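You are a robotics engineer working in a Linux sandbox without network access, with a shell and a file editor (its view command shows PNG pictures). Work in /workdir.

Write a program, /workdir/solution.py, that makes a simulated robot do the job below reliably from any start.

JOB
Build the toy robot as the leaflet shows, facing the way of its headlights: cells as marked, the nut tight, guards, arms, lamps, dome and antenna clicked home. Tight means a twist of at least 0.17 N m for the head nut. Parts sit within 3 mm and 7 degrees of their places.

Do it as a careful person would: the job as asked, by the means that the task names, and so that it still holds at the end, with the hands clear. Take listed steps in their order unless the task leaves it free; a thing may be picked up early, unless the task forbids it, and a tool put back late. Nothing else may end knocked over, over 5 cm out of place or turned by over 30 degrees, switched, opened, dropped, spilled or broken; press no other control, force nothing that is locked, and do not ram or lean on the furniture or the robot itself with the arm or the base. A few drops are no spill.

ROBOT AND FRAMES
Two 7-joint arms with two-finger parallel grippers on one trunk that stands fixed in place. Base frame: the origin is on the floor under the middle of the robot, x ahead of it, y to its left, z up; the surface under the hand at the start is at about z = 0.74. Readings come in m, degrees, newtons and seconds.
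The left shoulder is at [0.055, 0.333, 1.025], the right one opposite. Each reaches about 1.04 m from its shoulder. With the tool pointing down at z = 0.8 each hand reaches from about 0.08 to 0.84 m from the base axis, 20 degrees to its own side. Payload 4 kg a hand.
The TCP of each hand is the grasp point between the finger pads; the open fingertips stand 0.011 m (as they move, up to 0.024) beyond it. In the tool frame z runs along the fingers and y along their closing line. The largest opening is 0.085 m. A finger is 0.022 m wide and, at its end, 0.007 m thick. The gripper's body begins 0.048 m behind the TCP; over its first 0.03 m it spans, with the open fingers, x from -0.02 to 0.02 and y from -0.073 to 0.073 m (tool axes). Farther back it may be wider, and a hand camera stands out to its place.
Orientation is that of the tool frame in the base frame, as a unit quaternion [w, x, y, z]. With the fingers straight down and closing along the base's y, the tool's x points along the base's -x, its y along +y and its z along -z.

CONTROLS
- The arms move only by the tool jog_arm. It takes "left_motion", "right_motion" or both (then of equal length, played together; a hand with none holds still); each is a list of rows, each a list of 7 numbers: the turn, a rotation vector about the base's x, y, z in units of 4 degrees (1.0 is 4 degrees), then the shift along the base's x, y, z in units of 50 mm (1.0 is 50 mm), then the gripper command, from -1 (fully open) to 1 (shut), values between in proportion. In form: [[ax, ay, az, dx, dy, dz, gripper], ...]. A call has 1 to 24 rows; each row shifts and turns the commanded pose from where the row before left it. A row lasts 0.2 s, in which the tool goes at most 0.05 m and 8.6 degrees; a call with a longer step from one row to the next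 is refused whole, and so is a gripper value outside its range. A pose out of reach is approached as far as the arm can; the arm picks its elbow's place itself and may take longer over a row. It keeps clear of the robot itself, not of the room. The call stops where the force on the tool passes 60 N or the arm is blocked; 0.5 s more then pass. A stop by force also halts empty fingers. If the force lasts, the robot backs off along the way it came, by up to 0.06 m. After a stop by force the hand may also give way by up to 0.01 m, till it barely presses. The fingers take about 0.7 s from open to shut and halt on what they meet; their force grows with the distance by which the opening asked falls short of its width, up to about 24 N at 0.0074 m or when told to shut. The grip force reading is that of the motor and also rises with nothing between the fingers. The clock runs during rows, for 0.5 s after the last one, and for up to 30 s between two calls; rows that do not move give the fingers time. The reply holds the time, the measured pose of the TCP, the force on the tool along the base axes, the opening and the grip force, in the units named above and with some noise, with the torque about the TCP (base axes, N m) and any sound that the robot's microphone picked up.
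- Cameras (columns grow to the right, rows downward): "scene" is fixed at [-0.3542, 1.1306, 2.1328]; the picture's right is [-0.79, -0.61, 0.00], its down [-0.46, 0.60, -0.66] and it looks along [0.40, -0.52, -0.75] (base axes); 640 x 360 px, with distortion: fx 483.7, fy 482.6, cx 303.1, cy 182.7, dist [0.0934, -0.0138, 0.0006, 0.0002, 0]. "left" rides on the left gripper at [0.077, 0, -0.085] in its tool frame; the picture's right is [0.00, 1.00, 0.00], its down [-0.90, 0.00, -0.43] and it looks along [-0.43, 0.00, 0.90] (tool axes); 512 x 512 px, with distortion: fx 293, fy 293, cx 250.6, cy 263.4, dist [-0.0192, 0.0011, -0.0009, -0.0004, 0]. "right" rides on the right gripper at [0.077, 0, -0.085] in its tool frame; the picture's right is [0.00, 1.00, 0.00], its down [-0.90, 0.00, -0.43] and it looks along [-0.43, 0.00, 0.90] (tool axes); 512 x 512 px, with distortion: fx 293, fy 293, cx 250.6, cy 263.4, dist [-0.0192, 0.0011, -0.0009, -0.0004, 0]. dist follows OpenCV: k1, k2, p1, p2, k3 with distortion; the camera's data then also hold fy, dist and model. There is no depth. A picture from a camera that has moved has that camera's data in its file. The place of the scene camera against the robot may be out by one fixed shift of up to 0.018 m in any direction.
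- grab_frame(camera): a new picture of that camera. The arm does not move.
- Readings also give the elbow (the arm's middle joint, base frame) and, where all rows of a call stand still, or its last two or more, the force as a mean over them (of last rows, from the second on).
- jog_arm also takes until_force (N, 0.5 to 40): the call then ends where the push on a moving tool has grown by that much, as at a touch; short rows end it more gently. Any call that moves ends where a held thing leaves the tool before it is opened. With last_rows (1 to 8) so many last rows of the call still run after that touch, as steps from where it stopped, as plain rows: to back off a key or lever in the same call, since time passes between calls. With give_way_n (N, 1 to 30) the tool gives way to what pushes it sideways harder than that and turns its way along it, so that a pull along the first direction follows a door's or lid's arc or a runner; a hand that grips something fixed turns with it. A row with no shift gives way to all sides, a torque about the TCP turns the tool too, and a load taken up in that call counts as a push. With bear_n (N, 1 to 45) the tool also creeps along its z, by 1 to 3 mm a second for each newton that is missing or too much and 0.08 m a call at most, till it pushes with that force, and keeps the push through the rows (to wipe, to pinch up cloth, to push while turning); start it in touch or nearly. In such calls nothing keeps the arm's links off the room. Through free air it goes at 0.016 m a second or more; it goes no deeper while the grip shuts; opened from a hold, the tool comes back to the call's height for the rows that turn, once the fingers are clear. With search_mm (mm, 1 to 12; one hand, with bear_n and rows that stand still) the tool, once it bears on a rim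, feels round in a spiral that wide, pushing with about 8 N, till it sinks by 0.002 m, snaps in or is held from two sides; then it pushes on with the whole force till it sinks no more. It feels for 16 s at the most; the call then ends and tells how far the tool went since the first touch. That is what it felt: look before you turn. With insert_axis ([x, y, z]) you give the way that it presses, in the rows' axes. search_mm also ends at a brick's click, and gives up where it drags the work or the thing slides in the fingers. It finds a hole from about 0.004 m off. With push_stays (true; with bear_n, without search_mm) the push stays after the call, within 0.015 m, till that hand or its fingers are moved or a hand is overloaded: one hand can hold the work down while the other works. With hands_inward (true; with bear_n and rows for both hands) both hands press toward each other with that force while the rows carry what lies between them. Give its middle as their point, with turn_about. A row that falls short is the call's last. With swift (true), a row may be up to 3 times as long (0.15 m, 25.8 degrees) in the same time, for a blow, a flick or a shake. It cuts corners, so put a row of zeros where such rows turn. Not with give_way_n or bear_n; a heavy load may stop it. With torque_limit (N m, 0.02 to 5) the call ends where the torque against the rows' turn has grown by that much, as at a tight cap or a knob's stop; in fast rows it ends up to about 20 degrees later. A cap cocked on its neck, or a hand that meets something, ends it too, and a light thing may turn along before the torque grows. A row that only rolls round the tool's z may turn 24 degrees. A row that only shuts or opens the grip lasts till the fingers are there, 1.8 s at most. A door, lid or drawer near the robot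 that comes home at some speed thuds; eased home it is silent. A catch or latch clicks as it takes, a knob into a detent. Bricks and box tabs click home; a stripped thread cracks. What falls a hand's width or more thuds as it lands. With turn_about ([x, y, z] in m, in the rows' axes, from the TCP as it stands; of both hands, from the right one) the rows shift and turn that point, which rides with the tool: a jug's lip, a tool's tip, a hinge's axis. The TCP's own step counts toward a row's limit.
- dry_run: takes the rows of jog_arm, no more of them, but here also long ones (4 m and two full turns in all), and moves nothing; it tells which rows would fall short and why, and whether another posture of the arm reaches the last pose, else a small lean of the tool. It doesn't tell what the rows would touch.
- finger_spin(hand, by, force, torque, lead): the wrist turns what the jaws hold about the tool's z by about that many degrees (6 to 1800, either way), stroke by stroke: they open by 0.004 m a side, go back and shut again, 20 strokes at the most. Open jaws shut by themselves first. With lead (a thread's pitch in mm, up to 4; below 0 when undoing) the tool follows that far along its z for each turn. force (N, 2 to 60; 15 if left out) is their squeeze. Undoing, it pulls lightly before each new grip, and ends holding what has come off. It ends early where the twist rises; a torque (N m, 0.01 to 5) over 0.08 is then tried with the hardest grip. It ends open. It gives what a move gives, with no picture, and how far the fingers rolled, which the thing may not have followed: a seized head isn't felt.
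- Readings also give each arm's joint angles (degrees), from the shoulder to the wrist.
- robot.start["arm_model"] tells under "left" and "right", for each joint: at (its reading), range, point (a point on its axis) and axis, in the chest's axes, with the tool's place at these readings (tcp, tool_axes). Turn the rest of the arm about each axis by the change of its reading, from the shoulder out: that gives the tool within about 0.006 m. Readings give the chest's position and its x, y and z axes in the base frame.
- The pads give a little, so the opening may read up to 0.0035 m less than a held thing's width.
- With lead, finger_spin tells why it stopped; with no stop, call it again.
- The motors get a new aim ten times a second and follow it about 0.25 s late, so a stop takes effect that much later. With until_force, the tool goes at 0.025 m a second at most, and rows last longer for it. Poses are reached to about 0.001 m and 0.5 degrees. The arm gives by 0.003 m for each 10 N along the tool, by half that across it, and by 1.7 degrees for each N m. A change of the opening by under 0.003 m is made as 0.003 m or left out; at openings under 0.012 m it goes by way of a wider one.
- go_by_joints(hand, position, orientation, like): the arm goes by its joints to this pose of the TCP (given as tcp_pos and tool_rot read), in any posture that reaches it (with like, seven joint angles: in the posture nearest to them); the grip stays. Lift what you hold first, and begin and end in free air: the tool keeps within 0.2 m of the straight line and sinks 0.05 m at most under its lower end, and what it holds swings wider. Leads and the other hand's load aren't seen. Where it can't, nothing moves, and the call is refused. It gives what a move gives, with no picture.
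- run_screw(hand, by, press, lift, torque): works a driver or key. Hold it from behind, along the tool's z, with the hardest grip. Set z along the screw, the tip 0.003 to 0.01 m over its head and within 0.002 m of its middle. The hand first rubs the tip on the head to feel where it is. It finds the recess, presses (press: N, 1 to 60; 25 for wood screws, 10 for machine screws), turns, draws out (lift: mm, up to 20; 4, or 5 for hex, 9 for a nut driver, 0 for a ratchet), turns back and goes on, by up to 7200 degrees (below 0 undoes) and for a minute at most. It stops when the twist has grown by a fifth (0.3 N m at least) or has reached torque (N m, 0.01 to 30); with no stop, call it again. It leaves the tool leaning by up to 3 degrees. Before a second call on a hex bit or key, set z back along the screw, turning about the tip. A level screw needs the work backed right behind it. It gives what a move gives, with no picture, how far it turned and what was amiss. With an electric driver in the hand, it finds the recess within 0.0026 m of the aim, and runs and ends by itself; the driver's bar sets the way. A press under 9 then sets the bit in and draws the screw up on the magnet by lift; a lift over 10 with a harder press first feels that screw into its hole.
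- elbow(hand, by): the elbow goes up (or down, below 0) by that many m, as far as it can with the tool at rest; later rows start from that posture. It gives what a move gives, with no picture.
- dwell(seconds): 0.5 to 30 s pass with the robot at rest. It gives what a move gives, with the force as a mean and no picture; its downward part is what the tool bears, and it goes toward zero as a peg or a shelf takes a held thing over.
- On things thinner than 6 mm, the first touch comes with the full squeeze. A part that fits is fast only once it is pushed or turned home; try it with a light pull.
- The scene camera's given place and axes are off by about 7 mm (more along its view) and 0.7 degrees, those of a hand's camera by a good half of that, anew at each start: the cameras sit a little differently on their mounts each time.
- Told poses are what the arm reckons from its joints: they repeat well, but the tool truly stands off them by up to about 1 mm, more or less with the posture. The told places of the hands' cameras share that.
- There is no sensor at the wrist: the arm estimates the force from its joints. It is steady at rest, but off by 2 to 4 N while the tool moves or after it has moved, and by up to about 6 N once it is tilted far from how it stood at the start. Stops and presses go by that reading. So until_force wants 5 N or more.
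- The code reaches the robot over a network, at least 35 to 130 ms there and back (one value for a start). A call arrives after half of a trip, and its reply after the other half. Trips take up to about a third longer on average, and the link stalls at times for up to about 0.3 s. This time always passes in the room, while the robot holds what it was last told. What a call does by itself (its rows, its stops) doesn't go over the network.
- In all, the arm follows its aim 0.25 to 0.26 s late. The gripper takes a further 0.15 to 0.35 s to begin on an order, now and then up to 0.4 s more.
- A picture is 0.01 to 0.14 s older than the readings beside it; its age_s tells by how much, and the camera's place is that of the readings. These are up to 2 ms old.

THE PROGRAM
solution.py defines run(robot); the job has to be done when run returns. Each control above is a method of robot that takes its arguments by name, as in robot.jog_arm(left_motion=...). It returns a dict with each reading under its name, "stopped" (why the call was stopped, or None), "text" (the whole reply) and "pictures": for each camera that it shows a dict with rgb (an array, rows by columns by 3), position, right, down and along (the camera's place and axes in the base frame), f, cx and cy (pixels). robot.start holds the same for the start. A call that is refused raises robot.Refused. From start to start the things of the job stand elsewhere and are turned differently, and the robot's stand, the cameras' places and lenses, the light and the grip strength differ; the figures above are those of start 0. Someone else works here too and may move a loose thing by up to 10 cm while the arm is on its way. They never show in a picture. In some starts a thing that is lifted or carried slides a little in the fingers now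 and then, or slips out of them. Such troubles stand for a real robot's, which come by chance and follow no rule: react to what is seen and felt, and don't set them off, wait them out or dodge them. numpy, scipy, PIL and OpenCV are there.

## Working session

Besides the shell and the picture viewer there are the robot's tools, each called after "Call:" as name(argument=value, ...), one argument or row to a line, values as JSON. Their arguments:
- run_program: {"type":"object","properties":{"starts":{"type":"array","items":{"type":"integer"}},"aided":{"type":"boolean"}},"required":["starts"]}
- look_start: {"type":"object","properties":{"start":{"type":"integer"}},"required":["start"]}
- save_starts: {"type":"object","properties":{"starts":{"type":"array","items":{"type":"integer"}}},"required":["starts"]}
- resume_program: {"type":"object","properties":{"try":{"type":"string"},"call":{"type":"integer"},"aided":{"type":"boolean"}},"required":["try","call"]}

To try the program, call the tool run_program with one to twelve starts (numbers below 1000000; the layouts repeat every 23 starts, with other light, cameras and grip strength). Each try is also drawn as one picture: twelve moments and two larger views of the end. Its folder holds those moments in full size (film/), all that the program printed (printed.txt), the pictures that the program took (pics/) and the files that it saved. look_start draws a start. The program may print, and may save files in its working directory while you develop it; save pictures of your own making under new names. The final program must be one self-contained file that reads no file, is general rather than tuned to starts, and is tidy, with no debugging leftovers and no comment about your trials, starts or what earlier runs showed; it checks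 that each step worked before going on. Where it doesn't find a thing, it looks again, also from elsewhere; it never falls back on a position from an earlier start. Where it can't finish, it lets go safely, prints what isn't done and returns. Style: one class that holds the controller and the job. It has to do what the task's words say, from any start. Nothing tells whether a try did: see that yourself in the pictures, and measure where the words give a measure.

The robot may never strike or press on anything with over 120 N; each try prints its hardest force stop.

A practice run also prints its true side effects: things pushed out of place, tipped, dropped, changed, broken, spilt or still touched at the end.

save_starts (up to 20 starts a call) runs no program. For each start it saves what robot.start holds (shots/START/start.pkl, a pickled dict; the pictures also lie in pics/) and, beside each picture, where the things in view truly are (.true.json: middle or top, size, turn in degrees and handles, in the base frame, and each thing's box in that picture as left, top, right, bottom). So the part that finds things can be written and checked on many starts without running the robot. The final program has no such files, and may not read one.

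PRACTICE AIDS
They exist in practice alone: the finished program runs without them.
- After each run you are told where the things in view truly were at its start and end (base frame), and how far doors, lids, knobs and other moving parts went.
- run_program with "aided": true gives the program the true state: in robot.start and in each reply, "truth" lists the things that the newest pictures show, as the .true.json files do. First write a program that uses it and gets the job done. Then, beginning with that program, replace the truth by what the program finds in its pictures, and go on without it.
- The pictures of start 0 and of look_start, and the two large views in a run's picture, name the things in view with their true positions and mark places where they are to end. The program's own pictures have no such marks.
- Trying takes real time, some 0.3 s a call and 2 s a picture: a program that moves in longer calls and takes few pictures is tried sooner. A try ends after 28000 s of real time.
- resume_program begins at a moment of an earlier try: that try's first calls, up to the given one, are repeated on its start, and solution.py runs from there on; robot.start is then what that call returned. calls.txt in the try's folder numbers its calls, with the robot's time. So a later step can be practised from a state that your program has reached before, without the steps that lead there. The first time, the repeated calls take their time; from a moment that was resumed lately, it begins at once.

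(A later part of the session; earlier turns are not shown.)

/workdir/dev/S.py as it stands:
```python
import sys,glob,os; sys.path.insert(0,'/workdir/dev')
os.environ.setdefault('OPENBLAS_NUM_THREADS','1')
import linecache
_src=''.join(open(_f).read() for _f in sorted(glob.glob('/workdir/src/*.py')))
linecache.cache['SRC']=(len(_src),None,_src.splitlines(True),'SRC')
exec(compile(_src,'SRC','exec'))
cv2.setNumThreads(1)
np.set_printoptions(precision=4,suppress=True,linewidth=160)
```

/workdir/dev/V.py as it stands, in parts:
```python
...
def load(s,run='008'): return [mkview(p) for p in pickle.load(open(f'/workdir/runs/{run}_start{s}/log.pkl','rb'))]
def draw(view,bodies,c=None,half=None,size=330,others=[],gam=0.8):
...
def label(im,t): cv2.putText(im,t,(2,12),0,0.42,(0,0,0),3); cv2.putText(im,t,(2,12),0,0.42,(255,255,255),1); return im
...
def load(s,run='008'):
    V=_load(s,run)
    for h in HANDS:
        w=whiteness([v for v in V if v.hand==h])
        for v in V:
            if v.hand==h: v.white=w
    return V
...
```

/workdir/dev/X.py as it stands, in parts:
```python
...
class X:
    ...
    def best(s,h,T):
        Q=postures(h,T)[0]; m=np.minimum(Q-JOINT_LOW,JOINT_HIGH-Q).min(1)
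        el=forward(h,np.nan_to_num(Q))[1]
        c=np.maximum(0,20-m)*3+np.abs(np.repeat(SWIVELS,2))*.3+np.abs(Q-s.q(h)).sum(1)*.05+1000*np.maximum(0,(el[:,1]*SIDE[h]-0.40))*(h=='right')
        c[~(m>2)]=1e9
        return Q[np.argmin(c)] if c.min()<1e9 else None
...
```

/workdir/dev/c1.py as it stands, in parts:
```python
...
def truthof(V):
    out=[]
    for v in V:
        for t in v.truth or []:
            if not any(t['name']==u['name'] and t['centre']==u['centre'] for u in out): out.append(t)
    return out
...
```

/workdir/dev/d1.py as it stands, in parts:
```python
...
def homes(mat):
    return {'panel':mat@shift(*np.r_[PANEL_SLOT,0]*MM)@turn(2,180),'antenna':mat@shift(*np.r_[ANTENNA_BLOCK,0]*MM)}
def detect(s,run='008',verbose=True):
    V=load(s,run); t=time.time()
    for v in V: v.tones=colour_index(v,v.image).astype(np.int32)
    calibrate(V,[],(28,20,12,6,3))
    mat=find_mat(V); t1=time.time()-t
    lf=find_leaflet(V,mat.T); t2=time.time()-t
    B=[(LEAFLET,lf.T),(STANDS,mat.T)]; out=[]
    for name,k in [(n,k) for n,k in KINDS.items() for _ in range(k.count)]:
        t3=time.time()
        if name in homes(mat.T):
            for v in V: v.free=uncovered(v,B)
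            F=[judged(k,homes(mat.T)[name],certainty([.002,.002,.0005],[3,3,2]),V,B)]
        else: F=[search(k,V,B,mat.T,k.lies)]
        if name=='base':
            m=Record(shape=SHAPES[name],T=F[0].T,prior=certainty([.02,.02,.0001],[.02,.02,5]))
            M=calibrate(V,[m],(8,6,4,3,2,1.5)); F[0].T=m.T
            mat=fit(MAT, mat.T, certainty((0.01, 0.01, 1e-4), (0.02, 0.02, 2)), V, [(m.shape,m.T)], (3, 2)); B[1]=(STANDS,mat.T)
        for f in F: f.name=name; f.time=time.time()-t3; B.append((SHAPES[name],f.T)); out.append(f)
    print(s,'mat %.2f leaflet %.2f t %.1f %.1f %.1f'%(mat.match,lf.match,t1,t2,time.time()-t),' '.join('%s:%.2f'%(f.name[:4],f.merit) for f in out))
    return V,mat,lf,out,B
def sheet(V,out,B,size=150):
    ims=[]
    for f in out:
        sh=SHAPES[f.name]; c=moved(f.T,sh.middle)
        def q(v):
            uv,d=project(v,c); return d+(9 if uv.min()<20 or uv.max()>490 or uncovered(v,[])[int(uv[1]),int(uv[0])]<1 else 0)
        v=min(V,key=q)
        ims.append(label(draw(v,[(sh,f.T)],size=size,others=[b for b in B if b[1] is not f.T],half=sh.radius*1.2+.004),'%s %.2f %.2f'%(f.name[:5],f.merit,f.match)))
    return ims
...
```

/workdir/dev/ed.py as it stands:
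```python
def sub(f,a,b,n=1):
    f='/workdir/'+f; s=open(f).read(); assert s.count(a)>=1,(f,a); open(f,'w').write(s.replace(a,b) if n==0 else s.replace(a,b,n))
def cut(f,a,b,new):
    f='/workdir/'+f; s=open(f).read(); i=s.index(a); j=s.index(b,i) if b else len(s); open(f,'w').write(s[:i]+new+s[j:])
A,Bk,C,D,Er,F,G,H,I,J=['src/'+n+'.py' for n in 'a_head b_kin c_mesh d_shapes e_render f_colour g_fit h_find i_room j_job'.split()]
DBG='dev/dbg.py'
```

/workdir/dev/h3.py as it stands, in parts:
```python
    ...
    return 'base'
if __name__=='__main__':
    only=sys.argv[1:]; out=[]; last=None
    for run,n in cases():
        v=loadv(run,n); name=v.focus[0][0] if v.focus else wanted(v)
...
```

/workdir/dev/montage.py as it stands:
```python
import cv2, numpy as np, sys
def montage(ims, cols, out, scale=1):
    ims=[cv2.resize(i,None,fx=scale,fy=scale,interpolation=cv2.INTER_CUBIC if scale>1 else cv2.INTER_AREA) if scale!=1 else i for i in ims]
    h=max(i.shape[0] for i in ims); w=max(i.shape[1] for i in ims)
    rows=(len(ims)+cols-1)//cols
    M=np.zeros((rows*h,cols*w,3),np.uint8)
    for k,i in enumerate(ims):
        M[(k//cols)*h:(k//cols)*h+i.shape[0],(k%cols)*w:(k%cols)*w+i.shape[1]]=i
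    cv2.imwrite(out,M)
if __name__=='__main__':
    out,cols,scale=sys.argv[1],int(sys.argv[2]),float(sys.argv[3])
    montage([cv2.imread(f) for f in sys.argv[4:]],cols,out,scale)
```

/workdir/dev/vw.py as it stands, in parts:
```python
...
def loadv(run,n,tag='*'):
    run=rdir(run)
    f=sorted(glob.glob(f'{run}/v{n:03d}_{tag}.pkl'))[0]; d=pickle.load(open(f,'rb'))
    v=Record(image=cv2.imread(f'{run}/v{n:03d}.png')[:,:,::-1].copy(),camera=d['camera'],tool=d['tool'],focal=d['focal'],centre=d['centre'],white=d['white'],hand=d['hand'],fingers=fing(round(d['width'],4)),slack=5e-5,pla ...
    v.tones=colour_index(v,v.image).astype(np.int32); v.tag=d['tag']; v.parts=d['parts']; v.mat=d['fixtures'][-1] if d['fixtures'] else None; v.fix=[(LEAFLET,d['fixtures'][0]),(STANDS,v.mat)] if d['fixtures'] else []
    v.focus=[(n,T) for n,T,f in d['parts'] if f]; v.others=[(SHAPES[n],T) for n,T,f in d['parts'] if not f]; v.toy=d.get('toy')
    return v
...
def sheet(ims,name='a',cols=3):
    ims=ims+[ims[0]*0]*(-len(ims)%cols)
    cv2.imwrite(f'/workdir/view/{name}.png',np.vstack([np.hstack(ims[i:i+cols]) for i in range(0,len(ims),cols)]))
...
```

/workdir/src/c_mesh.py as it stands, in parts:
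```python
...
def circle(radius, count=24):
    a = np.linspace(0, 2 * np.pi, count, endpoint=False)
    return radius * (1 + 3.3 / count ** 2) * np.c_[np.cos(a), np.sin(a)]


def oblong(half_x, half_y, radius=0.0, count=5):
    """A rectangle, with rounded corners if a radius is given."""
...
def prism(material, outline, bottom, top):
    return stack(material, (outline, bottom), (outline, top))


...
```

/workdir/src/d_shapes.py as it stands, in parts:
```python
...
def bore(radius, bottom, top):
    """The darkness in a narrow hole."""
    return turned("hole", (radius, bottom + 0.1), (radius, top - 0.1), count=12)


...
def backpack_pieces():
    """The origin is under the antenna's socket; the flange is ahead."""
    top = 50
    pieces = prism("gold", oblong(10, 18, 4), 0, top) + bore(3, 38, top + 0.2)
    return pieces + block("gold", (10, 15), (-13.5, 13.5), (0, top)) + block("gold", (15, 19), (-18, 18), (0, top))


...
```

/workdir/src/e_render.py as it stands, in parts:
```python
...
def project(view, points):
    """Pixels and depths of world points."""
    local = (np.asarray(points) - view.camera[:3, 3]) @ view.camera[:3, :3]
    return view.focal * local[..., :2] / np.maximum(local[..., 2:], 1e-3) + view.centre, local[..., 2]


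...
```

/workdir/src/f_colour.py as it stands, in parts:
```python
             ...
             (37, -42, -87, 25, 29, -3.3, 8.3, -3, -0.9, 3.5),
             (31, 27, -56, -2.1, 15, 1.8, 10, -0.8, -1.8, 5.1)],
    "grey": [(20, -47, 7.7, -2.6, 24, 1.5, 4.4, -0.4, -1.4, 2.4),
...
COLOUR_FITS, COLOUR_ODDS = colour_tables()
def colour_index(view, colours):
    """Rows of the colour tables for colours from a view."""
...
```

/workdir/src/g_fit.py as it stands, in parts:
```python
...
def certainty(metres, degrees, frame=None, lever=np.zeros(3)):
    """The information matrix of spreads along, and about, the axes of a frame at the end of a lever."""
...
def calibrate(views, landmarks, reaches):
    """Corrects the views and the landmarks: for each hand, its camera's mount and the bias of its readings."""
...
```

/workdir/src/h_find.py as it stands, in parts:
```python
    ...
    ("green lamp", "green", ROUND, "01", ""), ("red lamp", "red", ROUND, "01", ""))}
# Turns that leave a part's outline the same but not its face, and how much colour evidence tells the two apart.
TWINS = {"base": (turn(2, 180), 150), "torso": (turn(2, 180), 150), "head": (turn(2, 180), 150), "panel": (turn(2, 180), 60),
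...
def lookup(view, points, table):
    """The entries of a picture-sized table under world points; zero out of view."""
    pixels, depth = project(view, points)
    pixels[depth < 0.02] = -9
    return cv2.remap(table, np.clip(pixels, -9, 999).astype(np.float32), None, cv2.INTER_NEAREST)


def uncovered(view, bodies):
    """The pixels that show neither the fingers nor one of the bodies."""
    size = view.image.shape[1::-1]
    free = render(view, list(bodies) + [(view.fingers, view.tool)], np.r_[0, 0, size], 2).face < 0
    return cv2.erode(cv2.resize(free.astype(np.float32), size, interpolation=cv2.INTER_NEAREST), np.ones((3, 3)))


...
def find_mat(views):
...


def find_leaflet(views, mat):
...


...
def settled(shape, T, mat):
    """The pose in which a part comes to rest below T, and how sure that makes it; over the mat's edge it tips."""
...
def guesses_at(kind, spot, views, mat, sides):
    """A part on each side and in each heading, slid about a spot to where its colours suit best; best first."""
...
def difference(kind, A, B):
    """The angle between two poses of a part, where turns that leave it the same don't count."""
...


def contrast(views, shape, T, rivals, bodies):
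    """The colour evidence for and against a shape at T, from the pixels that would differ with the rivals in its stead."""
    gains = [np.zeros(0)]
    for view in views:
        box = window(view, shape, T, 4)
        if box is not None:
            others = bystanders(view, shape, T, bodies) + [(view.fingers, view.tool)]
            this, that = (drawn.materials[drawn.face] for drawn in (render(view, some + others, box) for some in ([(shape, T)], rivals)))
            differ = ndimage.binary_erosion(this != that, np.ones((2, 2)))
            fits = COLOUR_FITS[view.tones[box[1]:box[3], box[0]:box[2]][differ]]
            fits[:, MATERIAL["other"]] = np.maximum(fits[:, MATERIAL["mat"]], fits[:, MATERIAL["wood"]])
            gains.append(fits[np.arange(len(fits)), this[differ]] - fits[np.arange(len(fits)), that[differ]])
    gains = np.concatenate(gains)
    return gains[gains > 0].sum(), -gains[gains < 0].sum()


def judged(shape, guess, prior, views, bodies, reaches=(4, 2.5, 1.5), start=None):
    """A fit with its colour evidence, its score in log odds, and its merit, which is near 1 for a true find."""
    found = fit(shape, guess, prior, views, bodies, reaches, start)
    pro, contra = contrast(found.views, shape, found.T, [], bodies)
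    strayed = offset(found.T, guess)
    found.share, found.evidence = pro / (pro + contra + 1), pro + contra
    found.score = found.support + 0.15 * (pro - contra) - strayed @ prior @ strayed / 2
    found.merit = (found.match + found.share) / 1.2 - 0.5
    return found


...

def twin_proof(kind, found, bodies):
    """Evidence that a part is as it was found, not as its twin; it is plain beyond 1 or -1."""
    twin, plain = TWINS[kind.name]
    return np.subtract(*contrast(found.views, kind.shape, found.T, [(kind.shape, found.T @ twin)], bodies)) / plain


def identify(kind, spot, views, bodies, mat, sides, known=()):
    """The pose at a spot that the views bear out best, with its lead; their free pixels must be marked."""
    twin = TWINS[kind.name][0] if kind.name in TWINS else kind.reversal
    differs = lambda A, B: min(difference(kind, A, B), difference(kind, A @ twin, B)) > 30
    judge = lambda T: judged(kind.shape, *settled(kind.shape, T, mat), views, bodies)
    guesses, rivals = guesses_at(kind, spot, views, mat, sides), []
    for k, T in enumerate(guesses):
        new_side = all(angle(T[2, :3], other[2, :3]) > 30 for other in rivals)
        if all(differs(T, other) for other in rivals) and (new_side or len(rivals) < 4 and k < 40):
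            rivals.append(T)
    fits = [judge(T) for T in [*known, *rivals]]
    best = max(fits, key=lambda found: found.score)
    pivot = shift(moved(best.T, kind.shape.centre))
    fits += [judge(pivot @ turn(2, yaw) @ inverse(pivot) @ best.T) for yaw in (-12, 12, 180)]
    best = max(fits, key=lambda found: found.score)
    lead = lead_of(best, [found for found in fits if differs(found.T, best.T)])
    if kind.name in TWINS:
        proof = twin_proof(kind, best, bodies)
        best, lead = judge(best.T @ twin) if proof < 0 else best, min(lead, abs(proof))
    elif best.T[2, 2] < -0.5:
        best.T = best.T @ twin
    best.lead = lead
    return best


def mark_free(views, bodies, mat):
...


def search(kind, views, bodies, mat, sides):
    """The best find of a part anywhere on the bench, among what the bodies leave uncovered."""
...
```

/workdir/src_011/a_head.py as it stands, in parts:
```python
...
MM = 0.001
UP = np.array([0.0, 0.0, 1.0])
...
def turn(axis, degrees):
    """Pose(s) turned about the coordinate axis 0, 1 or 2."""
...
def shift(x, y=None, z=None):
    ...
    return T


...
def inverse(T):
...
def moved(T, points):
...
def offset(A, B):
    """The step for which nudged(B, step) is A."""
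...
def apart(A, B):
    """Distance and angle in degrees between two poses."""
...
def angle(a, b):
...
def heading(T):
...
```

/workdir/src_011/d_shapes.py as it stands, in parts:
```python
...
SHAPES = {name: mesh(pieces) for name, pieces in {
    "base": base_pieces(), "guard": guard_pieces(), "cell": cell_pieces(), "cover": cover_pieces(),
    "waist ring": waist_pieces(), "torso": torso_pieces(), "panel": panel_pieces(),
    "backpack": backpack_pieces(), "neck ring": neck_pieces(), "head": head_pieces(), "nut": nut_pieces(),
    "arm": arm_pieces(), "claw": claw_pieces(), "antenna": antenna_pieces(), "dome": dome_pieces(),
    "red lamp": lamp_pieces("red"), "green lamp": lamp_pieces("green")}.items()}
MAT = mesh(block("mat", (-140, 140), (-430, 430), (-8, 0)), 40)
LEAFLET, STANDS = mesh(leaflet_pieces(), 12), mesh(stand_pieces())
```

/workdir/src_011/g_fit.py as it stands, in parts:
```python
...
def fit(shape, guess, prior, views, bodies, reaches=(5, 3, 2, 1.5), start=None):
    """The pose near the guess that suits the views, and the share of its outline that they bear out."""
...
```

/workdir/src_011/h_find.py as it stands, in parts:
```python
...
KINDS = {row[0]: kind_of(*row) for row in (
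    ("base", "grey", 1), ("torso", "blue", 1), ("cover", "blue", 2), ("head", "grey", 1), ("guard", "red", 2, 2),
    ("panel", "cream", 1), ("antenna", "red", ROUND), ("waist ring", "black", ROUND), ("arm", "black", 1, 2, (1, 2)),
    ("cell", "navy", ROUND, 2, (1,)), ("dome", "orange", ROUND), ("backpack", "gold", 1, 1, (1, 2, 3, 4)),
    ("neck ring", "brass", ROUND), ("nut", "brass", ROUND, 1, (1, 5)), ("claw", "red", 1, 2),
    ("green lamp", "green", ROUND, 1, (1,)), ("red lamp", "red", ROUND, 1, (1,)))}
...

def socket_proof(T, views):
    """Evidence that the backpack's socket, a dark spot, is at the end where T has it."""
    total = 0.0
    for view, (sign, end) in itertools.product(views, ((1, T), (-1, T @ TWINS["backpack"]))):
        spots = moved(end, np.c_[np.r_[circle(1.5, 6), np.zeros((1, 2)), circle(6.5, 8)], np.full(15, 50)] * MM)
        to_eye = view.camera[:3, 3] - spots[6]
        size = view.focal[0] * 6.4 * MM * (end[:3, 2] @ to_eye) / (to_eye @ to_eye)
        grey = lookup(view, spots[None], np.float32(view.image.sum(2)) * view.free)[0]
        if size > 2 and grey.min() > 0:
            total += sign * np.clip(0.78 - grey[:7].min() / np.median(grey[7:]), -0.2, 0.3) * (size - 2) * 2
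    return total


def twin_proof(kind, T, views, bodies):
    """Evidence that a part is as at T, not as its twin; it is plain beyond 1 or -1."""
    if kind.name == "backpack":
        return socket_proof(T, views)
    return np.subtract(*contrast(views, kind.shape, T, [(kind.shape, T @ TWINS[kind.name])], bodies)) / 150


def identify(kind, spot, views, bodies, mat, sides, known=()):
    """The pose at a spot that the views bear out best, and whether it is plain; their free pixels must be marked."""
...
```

View /workdir/view/a.png

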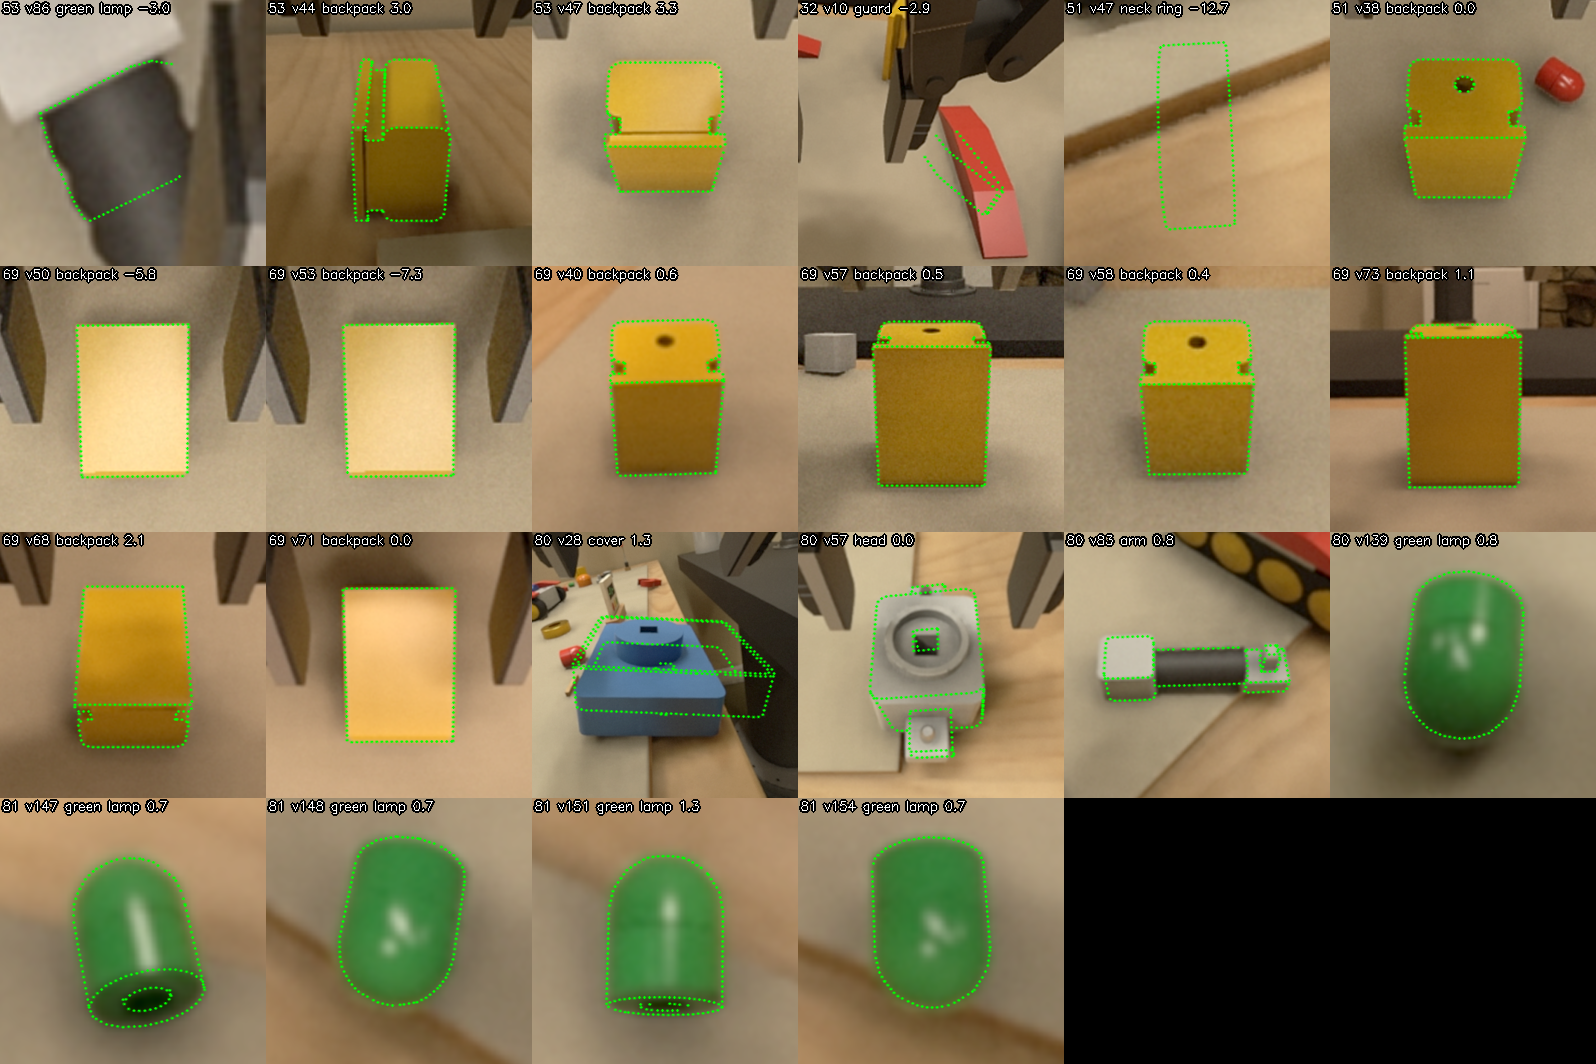

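```bash
cd /workdir/dev; python - <<'E'
from ed import *
sub(D,'''    top = 50
    pieces = prism("gold", oblong(10, 18, 4), 0, top) + bore(3, 38, top + 0.2)
''','''    top = 50
    pieces = prism("gold", oblong(10, 18, 4), 0, top)
''')
cut(H,'def twin_proof','def identify','''def socket_proof(T, views):
    """Evidence that the backpack's socket, a dark spot, is at the end where T has it."""
    total = 0.0
    for view, (sign, end) in itertools.product(views, ((1, T), (-1, T @ TWINS["backpack"]))):
        spots = moved(end, np.c_[np.r_[circle(1.5, 6), np.zeros((1, 2)), circle(6.5, 8)], np.full(15, 50)] * MM)
        to_eye = view.camera[:3, 3] - spots[6]
        size = view.focal[0] * 6.4 * MM * (end[:3, 2] @ to_eye) / (to_eye @ to_eye)
        grey = lookup(view, spots[None], np.float32(view.image.sum(2)) * view.free)[0]
        if size > 2 and grey.min() > 0:
            total += sign * np.clip(0.78 - grey[:7].min() / np.median(grey[7:]), -0.2, 0.3) * (size - 2) * 2
    return total


def twin_proof(kind, T, views, bodies):
    """Evidence that a part is as at T, not as its twin; it is plain beyond 1 or -1."""
    if kind.name == "backpack":
        return socket_proof(T, views)
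    return np.subtract(*contrast(views, kind.shape, T, [(kind.shape, T @ TWINS[kind.name])], bodies)) / 150


''')
cut(H,'# Turns that leave a part','HOMES =','''# Turns that leave a part's outline the same, but not its face.
TWINS = {**dict.fromkeys(("base", "torso", "head", "panel"), turn(2, 180)), "backpack": shift(0, 0, 0.05) @ turn(0, 180)}
''')
sub(H,'TWINS[kind.name][0] if kind.name in TWINS else kind.reversal','TWINS.get(kind.name, kind.reversal)')
sub(H,'twin_proof(kind, best, bodies)','twin_proof(kind, best.T, best.views, bodies)')
sub(H,'''            differ = ndimage.binary_erosion(this != that, np.ones((2, 2)))
            fits = COLOUR_FITS[view.tones[box[1]:box[3], box[0]:box[2]][differ]]''','''            patch = np.s_[box[1]:box[3], box[0]:box[2]]
            differ = ndimage.binary_erosion(this != that, np.ones((2, 2))) & (view.image[patch].max(2) < 250)
            fits = COLOUR_FITS[view.tones[patch][differ]]''')
sub(H,'pro / (pro + contra + 1), pro + contra','(pro + 1) / (pro + contra + 2), pro + contra')
sub('dev/h3.py','''        else:
            T=None;''','''        elif n>9:
            pv=loadv(run,n-1); c=[U for nm,U,_ in pv.parts if nm==name]
            if not c: continue
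            T=min(c,key=lambda U:np.linalg.norm(project(v,U[:3,3])[0]-(256,230))); spot=moved(T,kind.shape.middle); known=[T]; print('  (was lost)')
        else:
            T=None;''')
E
./py h3.py guard cell cover ring torso backpack head arm claw dome antenna base 2>&1 | grep -v "head lead 0.00 merit 1"
```

```text
start32 10 guard lead -2.86 merit 0.10 m 0.11 sh 0.61 sc -23 sup -93 d 93 up 91 t 0.2
start32 54 head lead 0.00 merit 0.96 m 0.77 sh 0.98 sc 1209 sup 226 d 180 up 0 t 0.3
start51 47 neck ring lead -12.67 merit -0.44 m 0.06 sh 0.01 sc -331 sup -110 d 89 up 90 t 0.1
start53 44 backpack lead 3.07 merit 1.05 m 0.86 sh 1.00 sc 793 sup 157 d 180 up 90 t 0.2
start53 47 backpack lead 3.23 merit 1.13 m 0.95 sh 1.00 sc 756 sup 156 d 180 up 179 t 0.2
  (was lost)
start69 37 backpack lead -12.30 merit -0.30 m 0.20 sh 0.05 sc -318 sup -75 d 135 up 89 t 0.3
start69 46 backpack lead 0.58 merit 1.14 m 0.97 sh 0.99 sc 778 sup 173 d 0 up 90 t 0.2
start69 47 backpack lead 0.47 merit 1.13 m 0.96 sh 1.00 sc 520 sup 137 d 0 up 89 t 0.2
start69 48 backpack lead 0.00 merit 1.14 m 0.97 sh 0.99 sc 565 sup 158 d 180 up 90 t 0.2
start69 49 backpack lead 0.53 merit 1.12 m 0.95 sh 1.00 sc 575 sup 158 d 1 up 90 t 0.2
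start69 50 backpack lead 0.00 merit 0.70 m 0.96 sh 0.49 sc 133 sup 138 d 0 up 89 t 0.2
start69 51 backpack lead 0.72 merit 1.13 m 0.96 sh 1.00 sc 510 sup 134 d 0 up 89 t 0.2
start69 52 backpack lead 0.00 merit 1.16 m 1.00 sh 0.99 sc 576 sup 168 d 0 up 90 t 0.2
start69 53 backpack lead -7.23 merit 0.47 m 0.95 sh 0.22 sc -114 sup 139 d 180 up 90 t 0.2
start69 55 backpack lead -3.06 merit 0.52 m 0.94 sh 0.28 sc -26 sup 137 d 0 up 89 t 0.2
start69 57 backpack lead 0.00 merit 1.15 m 0.98 sh 1.00 sc 1367 sup 235 d 3 up 1 t 0.3
start69 58 backpack lead 2.34 merit 1.16 m 0.99 sh 1.00 sc 505 sup 146 d 180 up 1 t 0.2
start69 68 backpack lead 1.10 merit 1.12 m 0.95 sh 1.00 sc 877 sup 165 d 179 up 89 t 0.2
start69 70 backpack lead 0.00 merit 1.00 m 0.80 sh 1.00 sc 558 sup 115 d 1 up 90 t 0.2
start69 71 backpack lead 0.00 merit 0.95 m 0.97 sh 0.77 sc 372 sup 161 d 0 up 89 t 0.3
start69 73 backpack lead 0.00 merit 1.14 m 0.97 sh 1.00 sc 1355 sup 224 d 2 up 0 t 0.3
  (was lost)
start80 55 head lead 0.00 merit 0.99 m 0.83 sh 0.96 sc 1407 sup 295 d 1 up 13 t 0.3
  (was lost)
start80 57 head lead 0.08 merit 0.63 m 0.44 sh 0.92 sc 980 sup -83 d 177 up 177 t 0.3
start80 60 head lead 0.00 merit 0.97 m 0.78 sh 0.98 sc 1475 sup 289 d 180 up 13 t 0.3
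start80 83 arm lead 0.81 merit 0.95 m 0.76 sh 0.98 sc 345 sup 85 d 88 up 1 t 0.3
  (was lost)
start80 116 claw lead 0.00 merit -0.08 m 0.00 sh 0.50 sc 0 sup 0 d 0 up 0 t 0.2
start81 116 head lead 0.00 merit 0.99 m 0.79 sh 1.00 sc 1381 sup 257 d 0 up 0 t 0.3
171 cases
```

```bash
cd /workdir/dev; cat > h5.py <<'E'
from vw import *
import V as _V
for n in (50,53,55,71):
    v=loadv('69',n); name,T=v.focus[0]; uv,_=project(v,moved(T,SHAPES[name].centre)); c=v.image[int(round(uv[1])),int(round(uv[0]))].astype(float)
    r,g,b=c*128/v.white; t=r+g+b+45; print(n,c,100*np.log(t/429),300*(b-g)/t,300*(r-g)/t)
v=loadv('80',57); pv=loadv('80',56); T=[U for nm,U,_ in pv.parts if nm=='head'][0]; kind=KINDS['head']; bodies=v.fix+v.others; v.slack=4e-4; mark_free([v],bodies,v.mat)
print(angle(T[:3,2],UP), moved(inverse(v.mat),moved(T,kind.shape.middle)))
S,prior=settled(kind.shape,T,v.mat); print(offset(S,T))
ims=[label(draw(v,[(kind.shape,S)],size=300),'settled')]
for reaches in ((4,2.5,1.5),(8,4,2.5,1.5)):
    f=judged(kind.shape,S,prior,[v],bodies,reaches); print(f.score,f.match,offset(f.T,S)); ims.append(draw(v,[(kind.shape,f.T)],size=300))
G=guesses_at(kind,moved(T,kind.shape.middle),[v],v.mat,kind.sides)
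for U in G[:2]: ims.append(draw(v,[(kind.shape,settled(kind.shape,U,v.mat)[0])],size=300))
sheet(ims,'a',5)
E
./py h5.py
```

```text
50 [255. 213. 134.] 50.30988368765487 -13.843986646006643 1.1003758909250079
53 [237. 190. 116.] 40.19796762138738 -16.113591678861525 5.182058207204457
55 [242. 195. 116.] 41.74942299708651 -18.369180382555164 4.713419062333939
71 [237. 166.  79.] 18.010095120998866 -30.601709651111666 9.566701134249941
12.158766634801363 [0.0935 0.444  0.0182]
[ 0.  0.  0.  0.  0. -0.]
975.7821529601995 0.4649348517217122 [-0.0013 -0.0018  0.0009 -0.037   0.0243  0.0234]
1374.175669255331 0.8160739471783836 [-0.0008 -0.0023  0.0014 -0.0182  0.0004 -0.0029]
```

View /workdir/view/a.png

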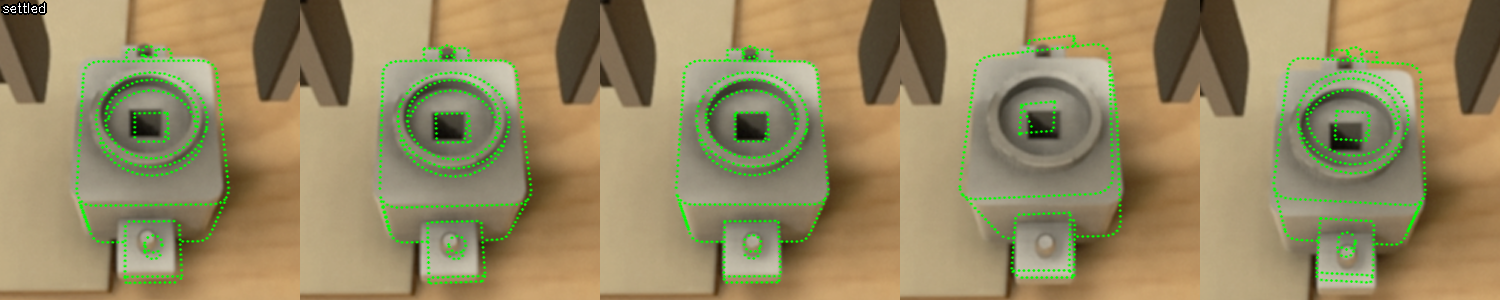

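```bash
cd /workdir/dev; python - <<'E'
from ed import *
sub(F,'''             (31, 27, -56, -2.1, 15, 1.8, 10, -0.8, -1.8, 5.1)],''','''             (31, 27, -56, -2.1, 15, 1.8, 10, -0.8, -1.8, 5.1),
             (8, 40, -22, 4, 9, 4, 6, -2, 0, 3)],''')
sub(H,'reaches=(4, 2.5, 1.5), start=None):\n    """A fit with its colour','reaches=(7, 4, 2.5, 1.5), start=None):\n    """A fit with its colour')
sub(H,'for yaw in (-12, 12, 180)]','for yaw in (0, -12, 12, 180)]')
cut('dev/d1.py','def detect','def sheet','''def detect(s,run='008',verbose=True):
    V=load(s,run); t=time.time()
    for v in V: v.tones=colour_index(v,v.image).astype(np.int32)
    calibrate(V,[],(28,20,12,6,3))
    mat=find_mat(V); t1=time.time()-t
    lf=find_leaflet(V,mat.T); t2=time.time()-t
    B=[(LEAFLET,lf.T),(STANDS,mat.T)]; out=[]
    for name,k in [(n,k) for n,k in KINDS.items() for _ in range(k.count)]:
        t3=time.time()
        if name in homes(mat.T):
            for v in V: v.free=uncovered(v,B)
            F=[judged(k.shape,homes(mat.T)[name],certainty([.002,.002,.0005],[3,3,2]),V,B)]; F[0].lead=9
        else: F=[search(k,V,B,mat.T,k.common)]
        if name=='base':
            m=Record(shape=SHAPES[name],T=F[0].T,prior=certainty([.02,.02,.0001],[.02,.02,5]))
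            M=calibrate(V,[m],(8,6,4,3,2,1.5)); F[0].T=m.T
            mat=fit(MAT, mat.T, certainty((0.01, 0.01, 1e-4), (0.02, 0.02, 2)), V, [(m.shape,m.T)], (3, 2)); B[1]=(STANDS,mat.T)
        for f in F: f.name=name; f.time=time.time()-t3; B.append((SHAPES[name],f.T)); out.append(f); f.views=None
    print(s,'mat %.2f leaflet %.2f t %.1f'%(mat.match,lf.match,time.time()-t),' '.join('%s:%.2f/%.1f'%(f.name[:4],f.merit,f.lead) for f in out if f.merit<.95 or f.lead<1))
    old=pickle.load(open(f'det{s}.pkl','rb'))[2]
    for f in out:
        k=KINDS[f.name]; o=min([o for o in old if o.name==f.name],key=lambda o:apart(o.T,f.T)[0]); d=np.linalg.norm(moved(o.T,k.shape.centre)-moved(f.T,k.shape.centre)); a=min(difference(k,o.T,f.T),difference(k,o.T@k.reversal,f.T))
        if d>.002 or a>8: print('   differs',f.name,'%.0f mm %.0f deg up %.0f was %.0f lead %.1f'%(d*1000,a,angle(f.T[:3,2],UP),angle(o.T[:3,2],UP),f.lead))
    return V,mat,lf,out,B
''')
cut('dev/d1.py',"if __name__",None,'''if __name__=='__main__':
    for s in map(int,sys.argv[1:]): detect(s)
''')
E
head -5 c1.py; (./py d1.py 2 3 6 7 9 > o1.txt 2>&1 & ./py d1.py 12 14 16 20 > o2.txt 2>&1; wait); cat o1.txt o2.txt; ./py h3.py lamp nut backpack head | grep -v "head lead 0.00 merit [1]"|awk '$5<1.0 || $6<1.0 && $4=="lead"' | cut -c1-110
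```

```text
from V import *
STARTS=(0,2,3,6,7,9,10,11,12,14,16,20)
def truthof(V):
    out=[]
    for v in V:
2 mat 0.80 leaflet 0.82 t 19.8 pane:0.86/9.0
   differs green lamp 3 mm 90 deg up 90 was 0 lead 1.3
3 mat 0.86 leaflet 0.83 t 19.2 pane:0.77/9.0 gree:1.01/0.7
   differs claw 3 mm 1 deg up 1 was 1 lead 14.8
   differs green lamp 3 mm 88 deg up 89 was 1 lead 0.7
6 mat 0.91 leaflet 0.80 t 20.6 pane:0.70/9.0 back:1.06/0.2
   differs head 3 mm 5 deg up 11 was 11 lead 6.2
   differs backpack 2 mm 179 deg up 90 was 91 lead 0.2
7 mat 0.83 leaflet 0.80 t 21.2 pane:0.59/9.0 back:1.10/0.1
   differs arm 3 mm 1 deg up 3 was 4 lead 5.0
   differs backpack 0 mm 180 deg up 90 was 90 lead 0.1
   differs red lamp 4 mm 179 deg up 89 was 90 lead 1.6
9 mat 0.83 leaflet 0.73 t 18.7 head:1.07/0.5 pane:0.78/9.0
   differs head 7 mm 2 deg up 0 was 2 lead 0.5
   differs red lamp 2 mm 90 deg up 90 was 2 lead 2.4
12 mat 0.85 leaflet 0.52 t 19.3 pane:0.72/9.0 back:1.12/0.8
   differs arm 3 mm 1 deg up 3 was 5 lead 3.4
   differs green lamp 3 mm 166 deg up 90 was 76 lead 1.6
14 mat 0.78 leaflet 0.88 t 18.5 
   differs base 0 mm 180 deg up 0 was 0 lead 2.1
   differs arm 2 mm 93 deg up 8 was 93 lead 3.7
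   differs cell 3 mm 1 deg up 73 was 73 lead 11.9
   differs nut 3 mm 178 deg up 91 was 89 lead 1.9
16 mat 0.76 leaflet 0.87 t 20.2 pane:0.69/9.0 nut:0.97/0.4
   differs arm 5 mm 85 deg up 1 was 85 lead 5.0
   differs nut 4 mm 178 deg up 91 was 88 lead 0.4
20 mat 0.81 leaflet 0.88 t 20.1 head:1.01/0.9 pane:0.63/9.0 back:1.13/0.6
   differs arm 4 mm 1 deg up 8 was 9 lead 2.9
   differs arm 3 mm 1 deg up 4 was 5 lead 3.5
start32 54 head lead 0.00 merit 0.97 m 0.78 sh 0.98 sc 1208 sup 226 d 180 up 1 t 0.4
  (was lost)
start69 37 backpack lead -12.23 merit -0.27 m 0.22 sh 0.05 sc -279 sup -61 d 135 up 90 t 0.4
start69 46 backpack lead 0.58 merit 1.14 m 0.98 sh 0.99 sc 781 sup 176 d 0 up 90 t 0.3
start69 47 backpack lead 0.47 merit 1.13 m 0.96 sh 1.00 sc 523 sup 137 d 0 up 89 t 0.3
start69 48 backpack lead 0.00 merit 1.14 m 0.97 sh 0.99 sc 565 sup 158 d 180 up 90 t 0.3
start69 49 backpack lead 0.53 merit 1.12 m 0.95 sh 1.00 sc 576 sup 157 d 1 up 90 t 0.3
start69 50 backpack lead 0.00 merit 1.14 m 0.99 sh 0.99 sc 367 sup 158 d 1 up 89 t 0.3
start69 51 backpack lead 0.71 merit 1.14 m 0.97 sh 1.00 sc 514 sup 136 d 0 up 89 t 0.3
start69 52 backpack lead 0.00 merit 1.16 m 1.00 sh 0.99 sc 573 sup 165 d 0 up 90 t 0.3
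start69 53 backpack lead 0.00 merit 1.14 m 0.99 sh 0.98 sc 471 sup 159 d 180 up 90 t 0.3
start69 55 backpack lead 0.00 merit 1.15 m 0.99 sh 0.98 sc 480 sup 162 d 0 up 89 t 0.3
start69 57 backpack lead 0.00 merit 1.15 m 0.98 sh 1.00 sc 1371 sup 238 d 3 up 1 t 0.4
start69 70 backpack lead 0.00 merit 1.01 m 0.82 sh 1.00 sc 559 sup 116 d 0 up 90 t 0.3
start69 71 backpack lead 0.00 merit 1.07 m 0.97 sh 0.91 sc 492 sup 163 d 0 up 89 t 0.3
start69 73 backpack lead 0.00 merit 1.15 m 0.98 sh 1.00 sc 1357 sup 226 d 2 up 0 t 0.4
start80 55 head lead 0.00 merit 0.99 m 0.83 sh 0.96 sc 1407 sup 294 d 1 up 13 t 0.4
  (was lost)
start80 57 head lead 0.00 merit 0.99 m 0.83 sh 0.95 sc 1386 sup 277 d 1 up 13 t 0.4
start80 60 head lead 0.00 merit 0.96 m 0.77 sh 0.98 sc 1473 sup 287 d 180 up 13 t 0.4
  (was lost)
  (was lost)
  (was lost)
  (was lost)
123 cases
```

```bash
cd /workdir/dev; cat c1.py | head -12; cat > h6.py <<'E'
from d1 import *
s=int(sys.argv[1])
V,mat,lf,out,B=detect(s)
T=truthof(V)
for t in (T.values() if isinstance(T,dict) else T): print({k:(np.round(v,3).tolist() if not isinstance(v,(str,dict)) and k!='handles' else v) for k,v in t.items() if k not in ('box','handles')})
for f in out: print(f.name,moved(f.T,SHAPES[f.name].centre).round(3),round(heading(f.T)),round(angle(f.T[:3,2],UP)))
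E
./py h6.py 14 | cut -c1-170
```

```text
from V import *
STARTS=(0,2,3,6,7,9,10,11,12,14,16,20)
def truthof(V):
    out=[]
    for v in V:
        for t in v.truth or []:
            if not any(t['name']==u['name'] and t['centre']==u['centre'] for u in out): out.append(t)
    return out
if __name__=='__main__':
  ims=[]
  for s in STARTS:
    V=load(s); b=[t for t in truthof(V) if 'base' in t['name']][0]
14 mat 0.78 leaflet 0.88 t 19.2 
   differs base 0 mm 180 deg up 0 was 0 lead 2.1
   differs arm 2 mm 93 deg up 8 was 93 lead 3.7
   differs cell 3 mm 1 deg up 73 was 73 lead 11.9
   differs nut 3 mm 178 deg up 91 was 89 lead 1.9
{'name': 'robot drive base', 'centre': [0.458, 0.191, 0.857], 'size': [0.136, 0.128, 0.218], 'yaw': 175.0, 'tilt': 0, 'foot_top_z': [0.748, 0.966]}
{'name': 'round cell', 'centre': [0.28, 0.586, 0.76], 'size': [0.05, 0.026, 0.026], 'yaw': -82.0, 'tilt': 16, 'foot_top_z': [0.74, 0.779]}
{'name': 'round cell', 'centre': [0.253, 0.427, 0.761], 'size': [0.05, 0.026, 0.026], 'yaw': 55.0, 'tilt': 22, 'foot_top_z': [0.744, 0.778]}
{'name': 'battery cover', 'centre': [0.386, 0.521, 0.765], 'size': [0.086, 0.066, 0.034], 'yaw': 67.0, 'tilt': 0, 'foot_top_z': [0.748, 0.782]}
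{'name': 'waist ring', 'centre': [0.373, 0.309, 0.757], 'size': [0.046, 0.046, 0.018], 'yaw': -178.0, 'tilt': 0, 'foot_top_z': [0.748, 0.766]}
{'name': 'robot torso', 'centre': [0.489, 0.355, 0.782], 'size': [0.126, 0.062, 0.068], 'yaw': -57.0, 'tilt': 0, 'foot_top_z': [0.748, 0.816]}
{'name': 'chest panel', 'centre': [0.284, 0.309, 0.775], 'size': [0.052, 0.004, 0.054], 'yaw': -90.0, 'tilt': 0, 'foot_top_z': [0.748, 0.802]}
{'name': 'robot backpack', 'centre': [0.345, -0.191, 0.773], 'size': [0.036, 0.029, 0.05], 'yaw': 176.0, 'tilt': 0, 'foot_top_z': [0.748, 0.798]}
{'name': 'neck ring', 'centre': [0.32, 0.109, 0.754], 'size': [0.034, 0.034, 0.012], 'yaw': -149.0, 'tilt': 0, 'foot_top_z': [0.748, 0.76]}
{'name': 'robot head', 'centre': [0.493, 0.529, 0.77], 'size': [0.09, 0.046, 0.044], 'yaw': -174.0, 'tilt': 0, 'foot_top_z': [0.748, 0.792]}
{'name': 'robot claw', 'centre': [0.286, 0.013, 0.754], 'size': [0.032, 0.046, 0.012], 'yaw': -29.0, 'tilt': 0, 'foot_top_z': [0.748, 0.76]}
{'name': 'robot claw', 'centre': [0.42, 0.08, 0.754], 'size': [0.032, 0.046, 0.012], 'yaw': -103.0, 'tilt': 0, 'foot_top_z': [0.748, 0.76]}
{'name': 'track guard', 'centre': [0.271, -0.247, 0.754], 'size': [0.023, 0.12, 0.013], 'yaw': 10.0, 'tilt': 0, 'foot_top_z': [0.748, 0.761]}
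{'name': 'track guard', 'centre': [0.397, 0.013, 0.754], 'size': [0.023, 0.12, 0.013], 'yaw': -100.0, 'tilt': 0, 'foot_top_z': [0.748, 0.761]}
{'name': 'head nut', 'centre': [0.23, 0.182, 0.752], 'size': [0.025, 0.025, 0.018], 'yaw': 94.0, 'tilt': 90, 'foot_top_z': [0.737, 0.767]}
{'name': 'robot arm', 'centre': [0.449, -0.093, 0.759], 'size': [0.022, 0.085, 0.023], 'yaw': 7.0, 'tilt': 0, 'foot_top_z': [0.748, 0.771]}
base [0.459 0.19  0.857] 85 0
torso [0.49  0.354 0.782] -147 0
cover [0.387 0.52  0.765] 157 0
head [0.494 0.528 0.77 ] 96 0
guard [0.398 0.012 0.755] 170 1
guard [ 0.271 -0.248  0.755] 100 1
panel [0.285 0.308 0.775] 180 0
antenna [ 0.315 -0.237  0.795] 0 0
waist ring [0.374 0.308 0.757] -179 1
arm [ 0.529 -0.179  0.758] 166 8
arm [ 0.45  -0.094  0.76 ] -83 0
cell [0.253 0.427 0.76 ] 144 90
cell [0.28  0.585 0.759] 9 73
dome [ 0.232 -0.068  0.763] -3 12
backpack [ 0.345 -0.192  0.773] 86 1
neck ring [0.321 0.108 0.754] -2 0
nut [0.231 0.181 0.752] -86 91
claw [0.287 0.012 0.754] -119 1
claw [0.421 0.079 0.754] 167 1
green lamp [ 0.253 -0.156  0.756] 129 90
red lamp [0.254 0.132 0.755] -177 90
```

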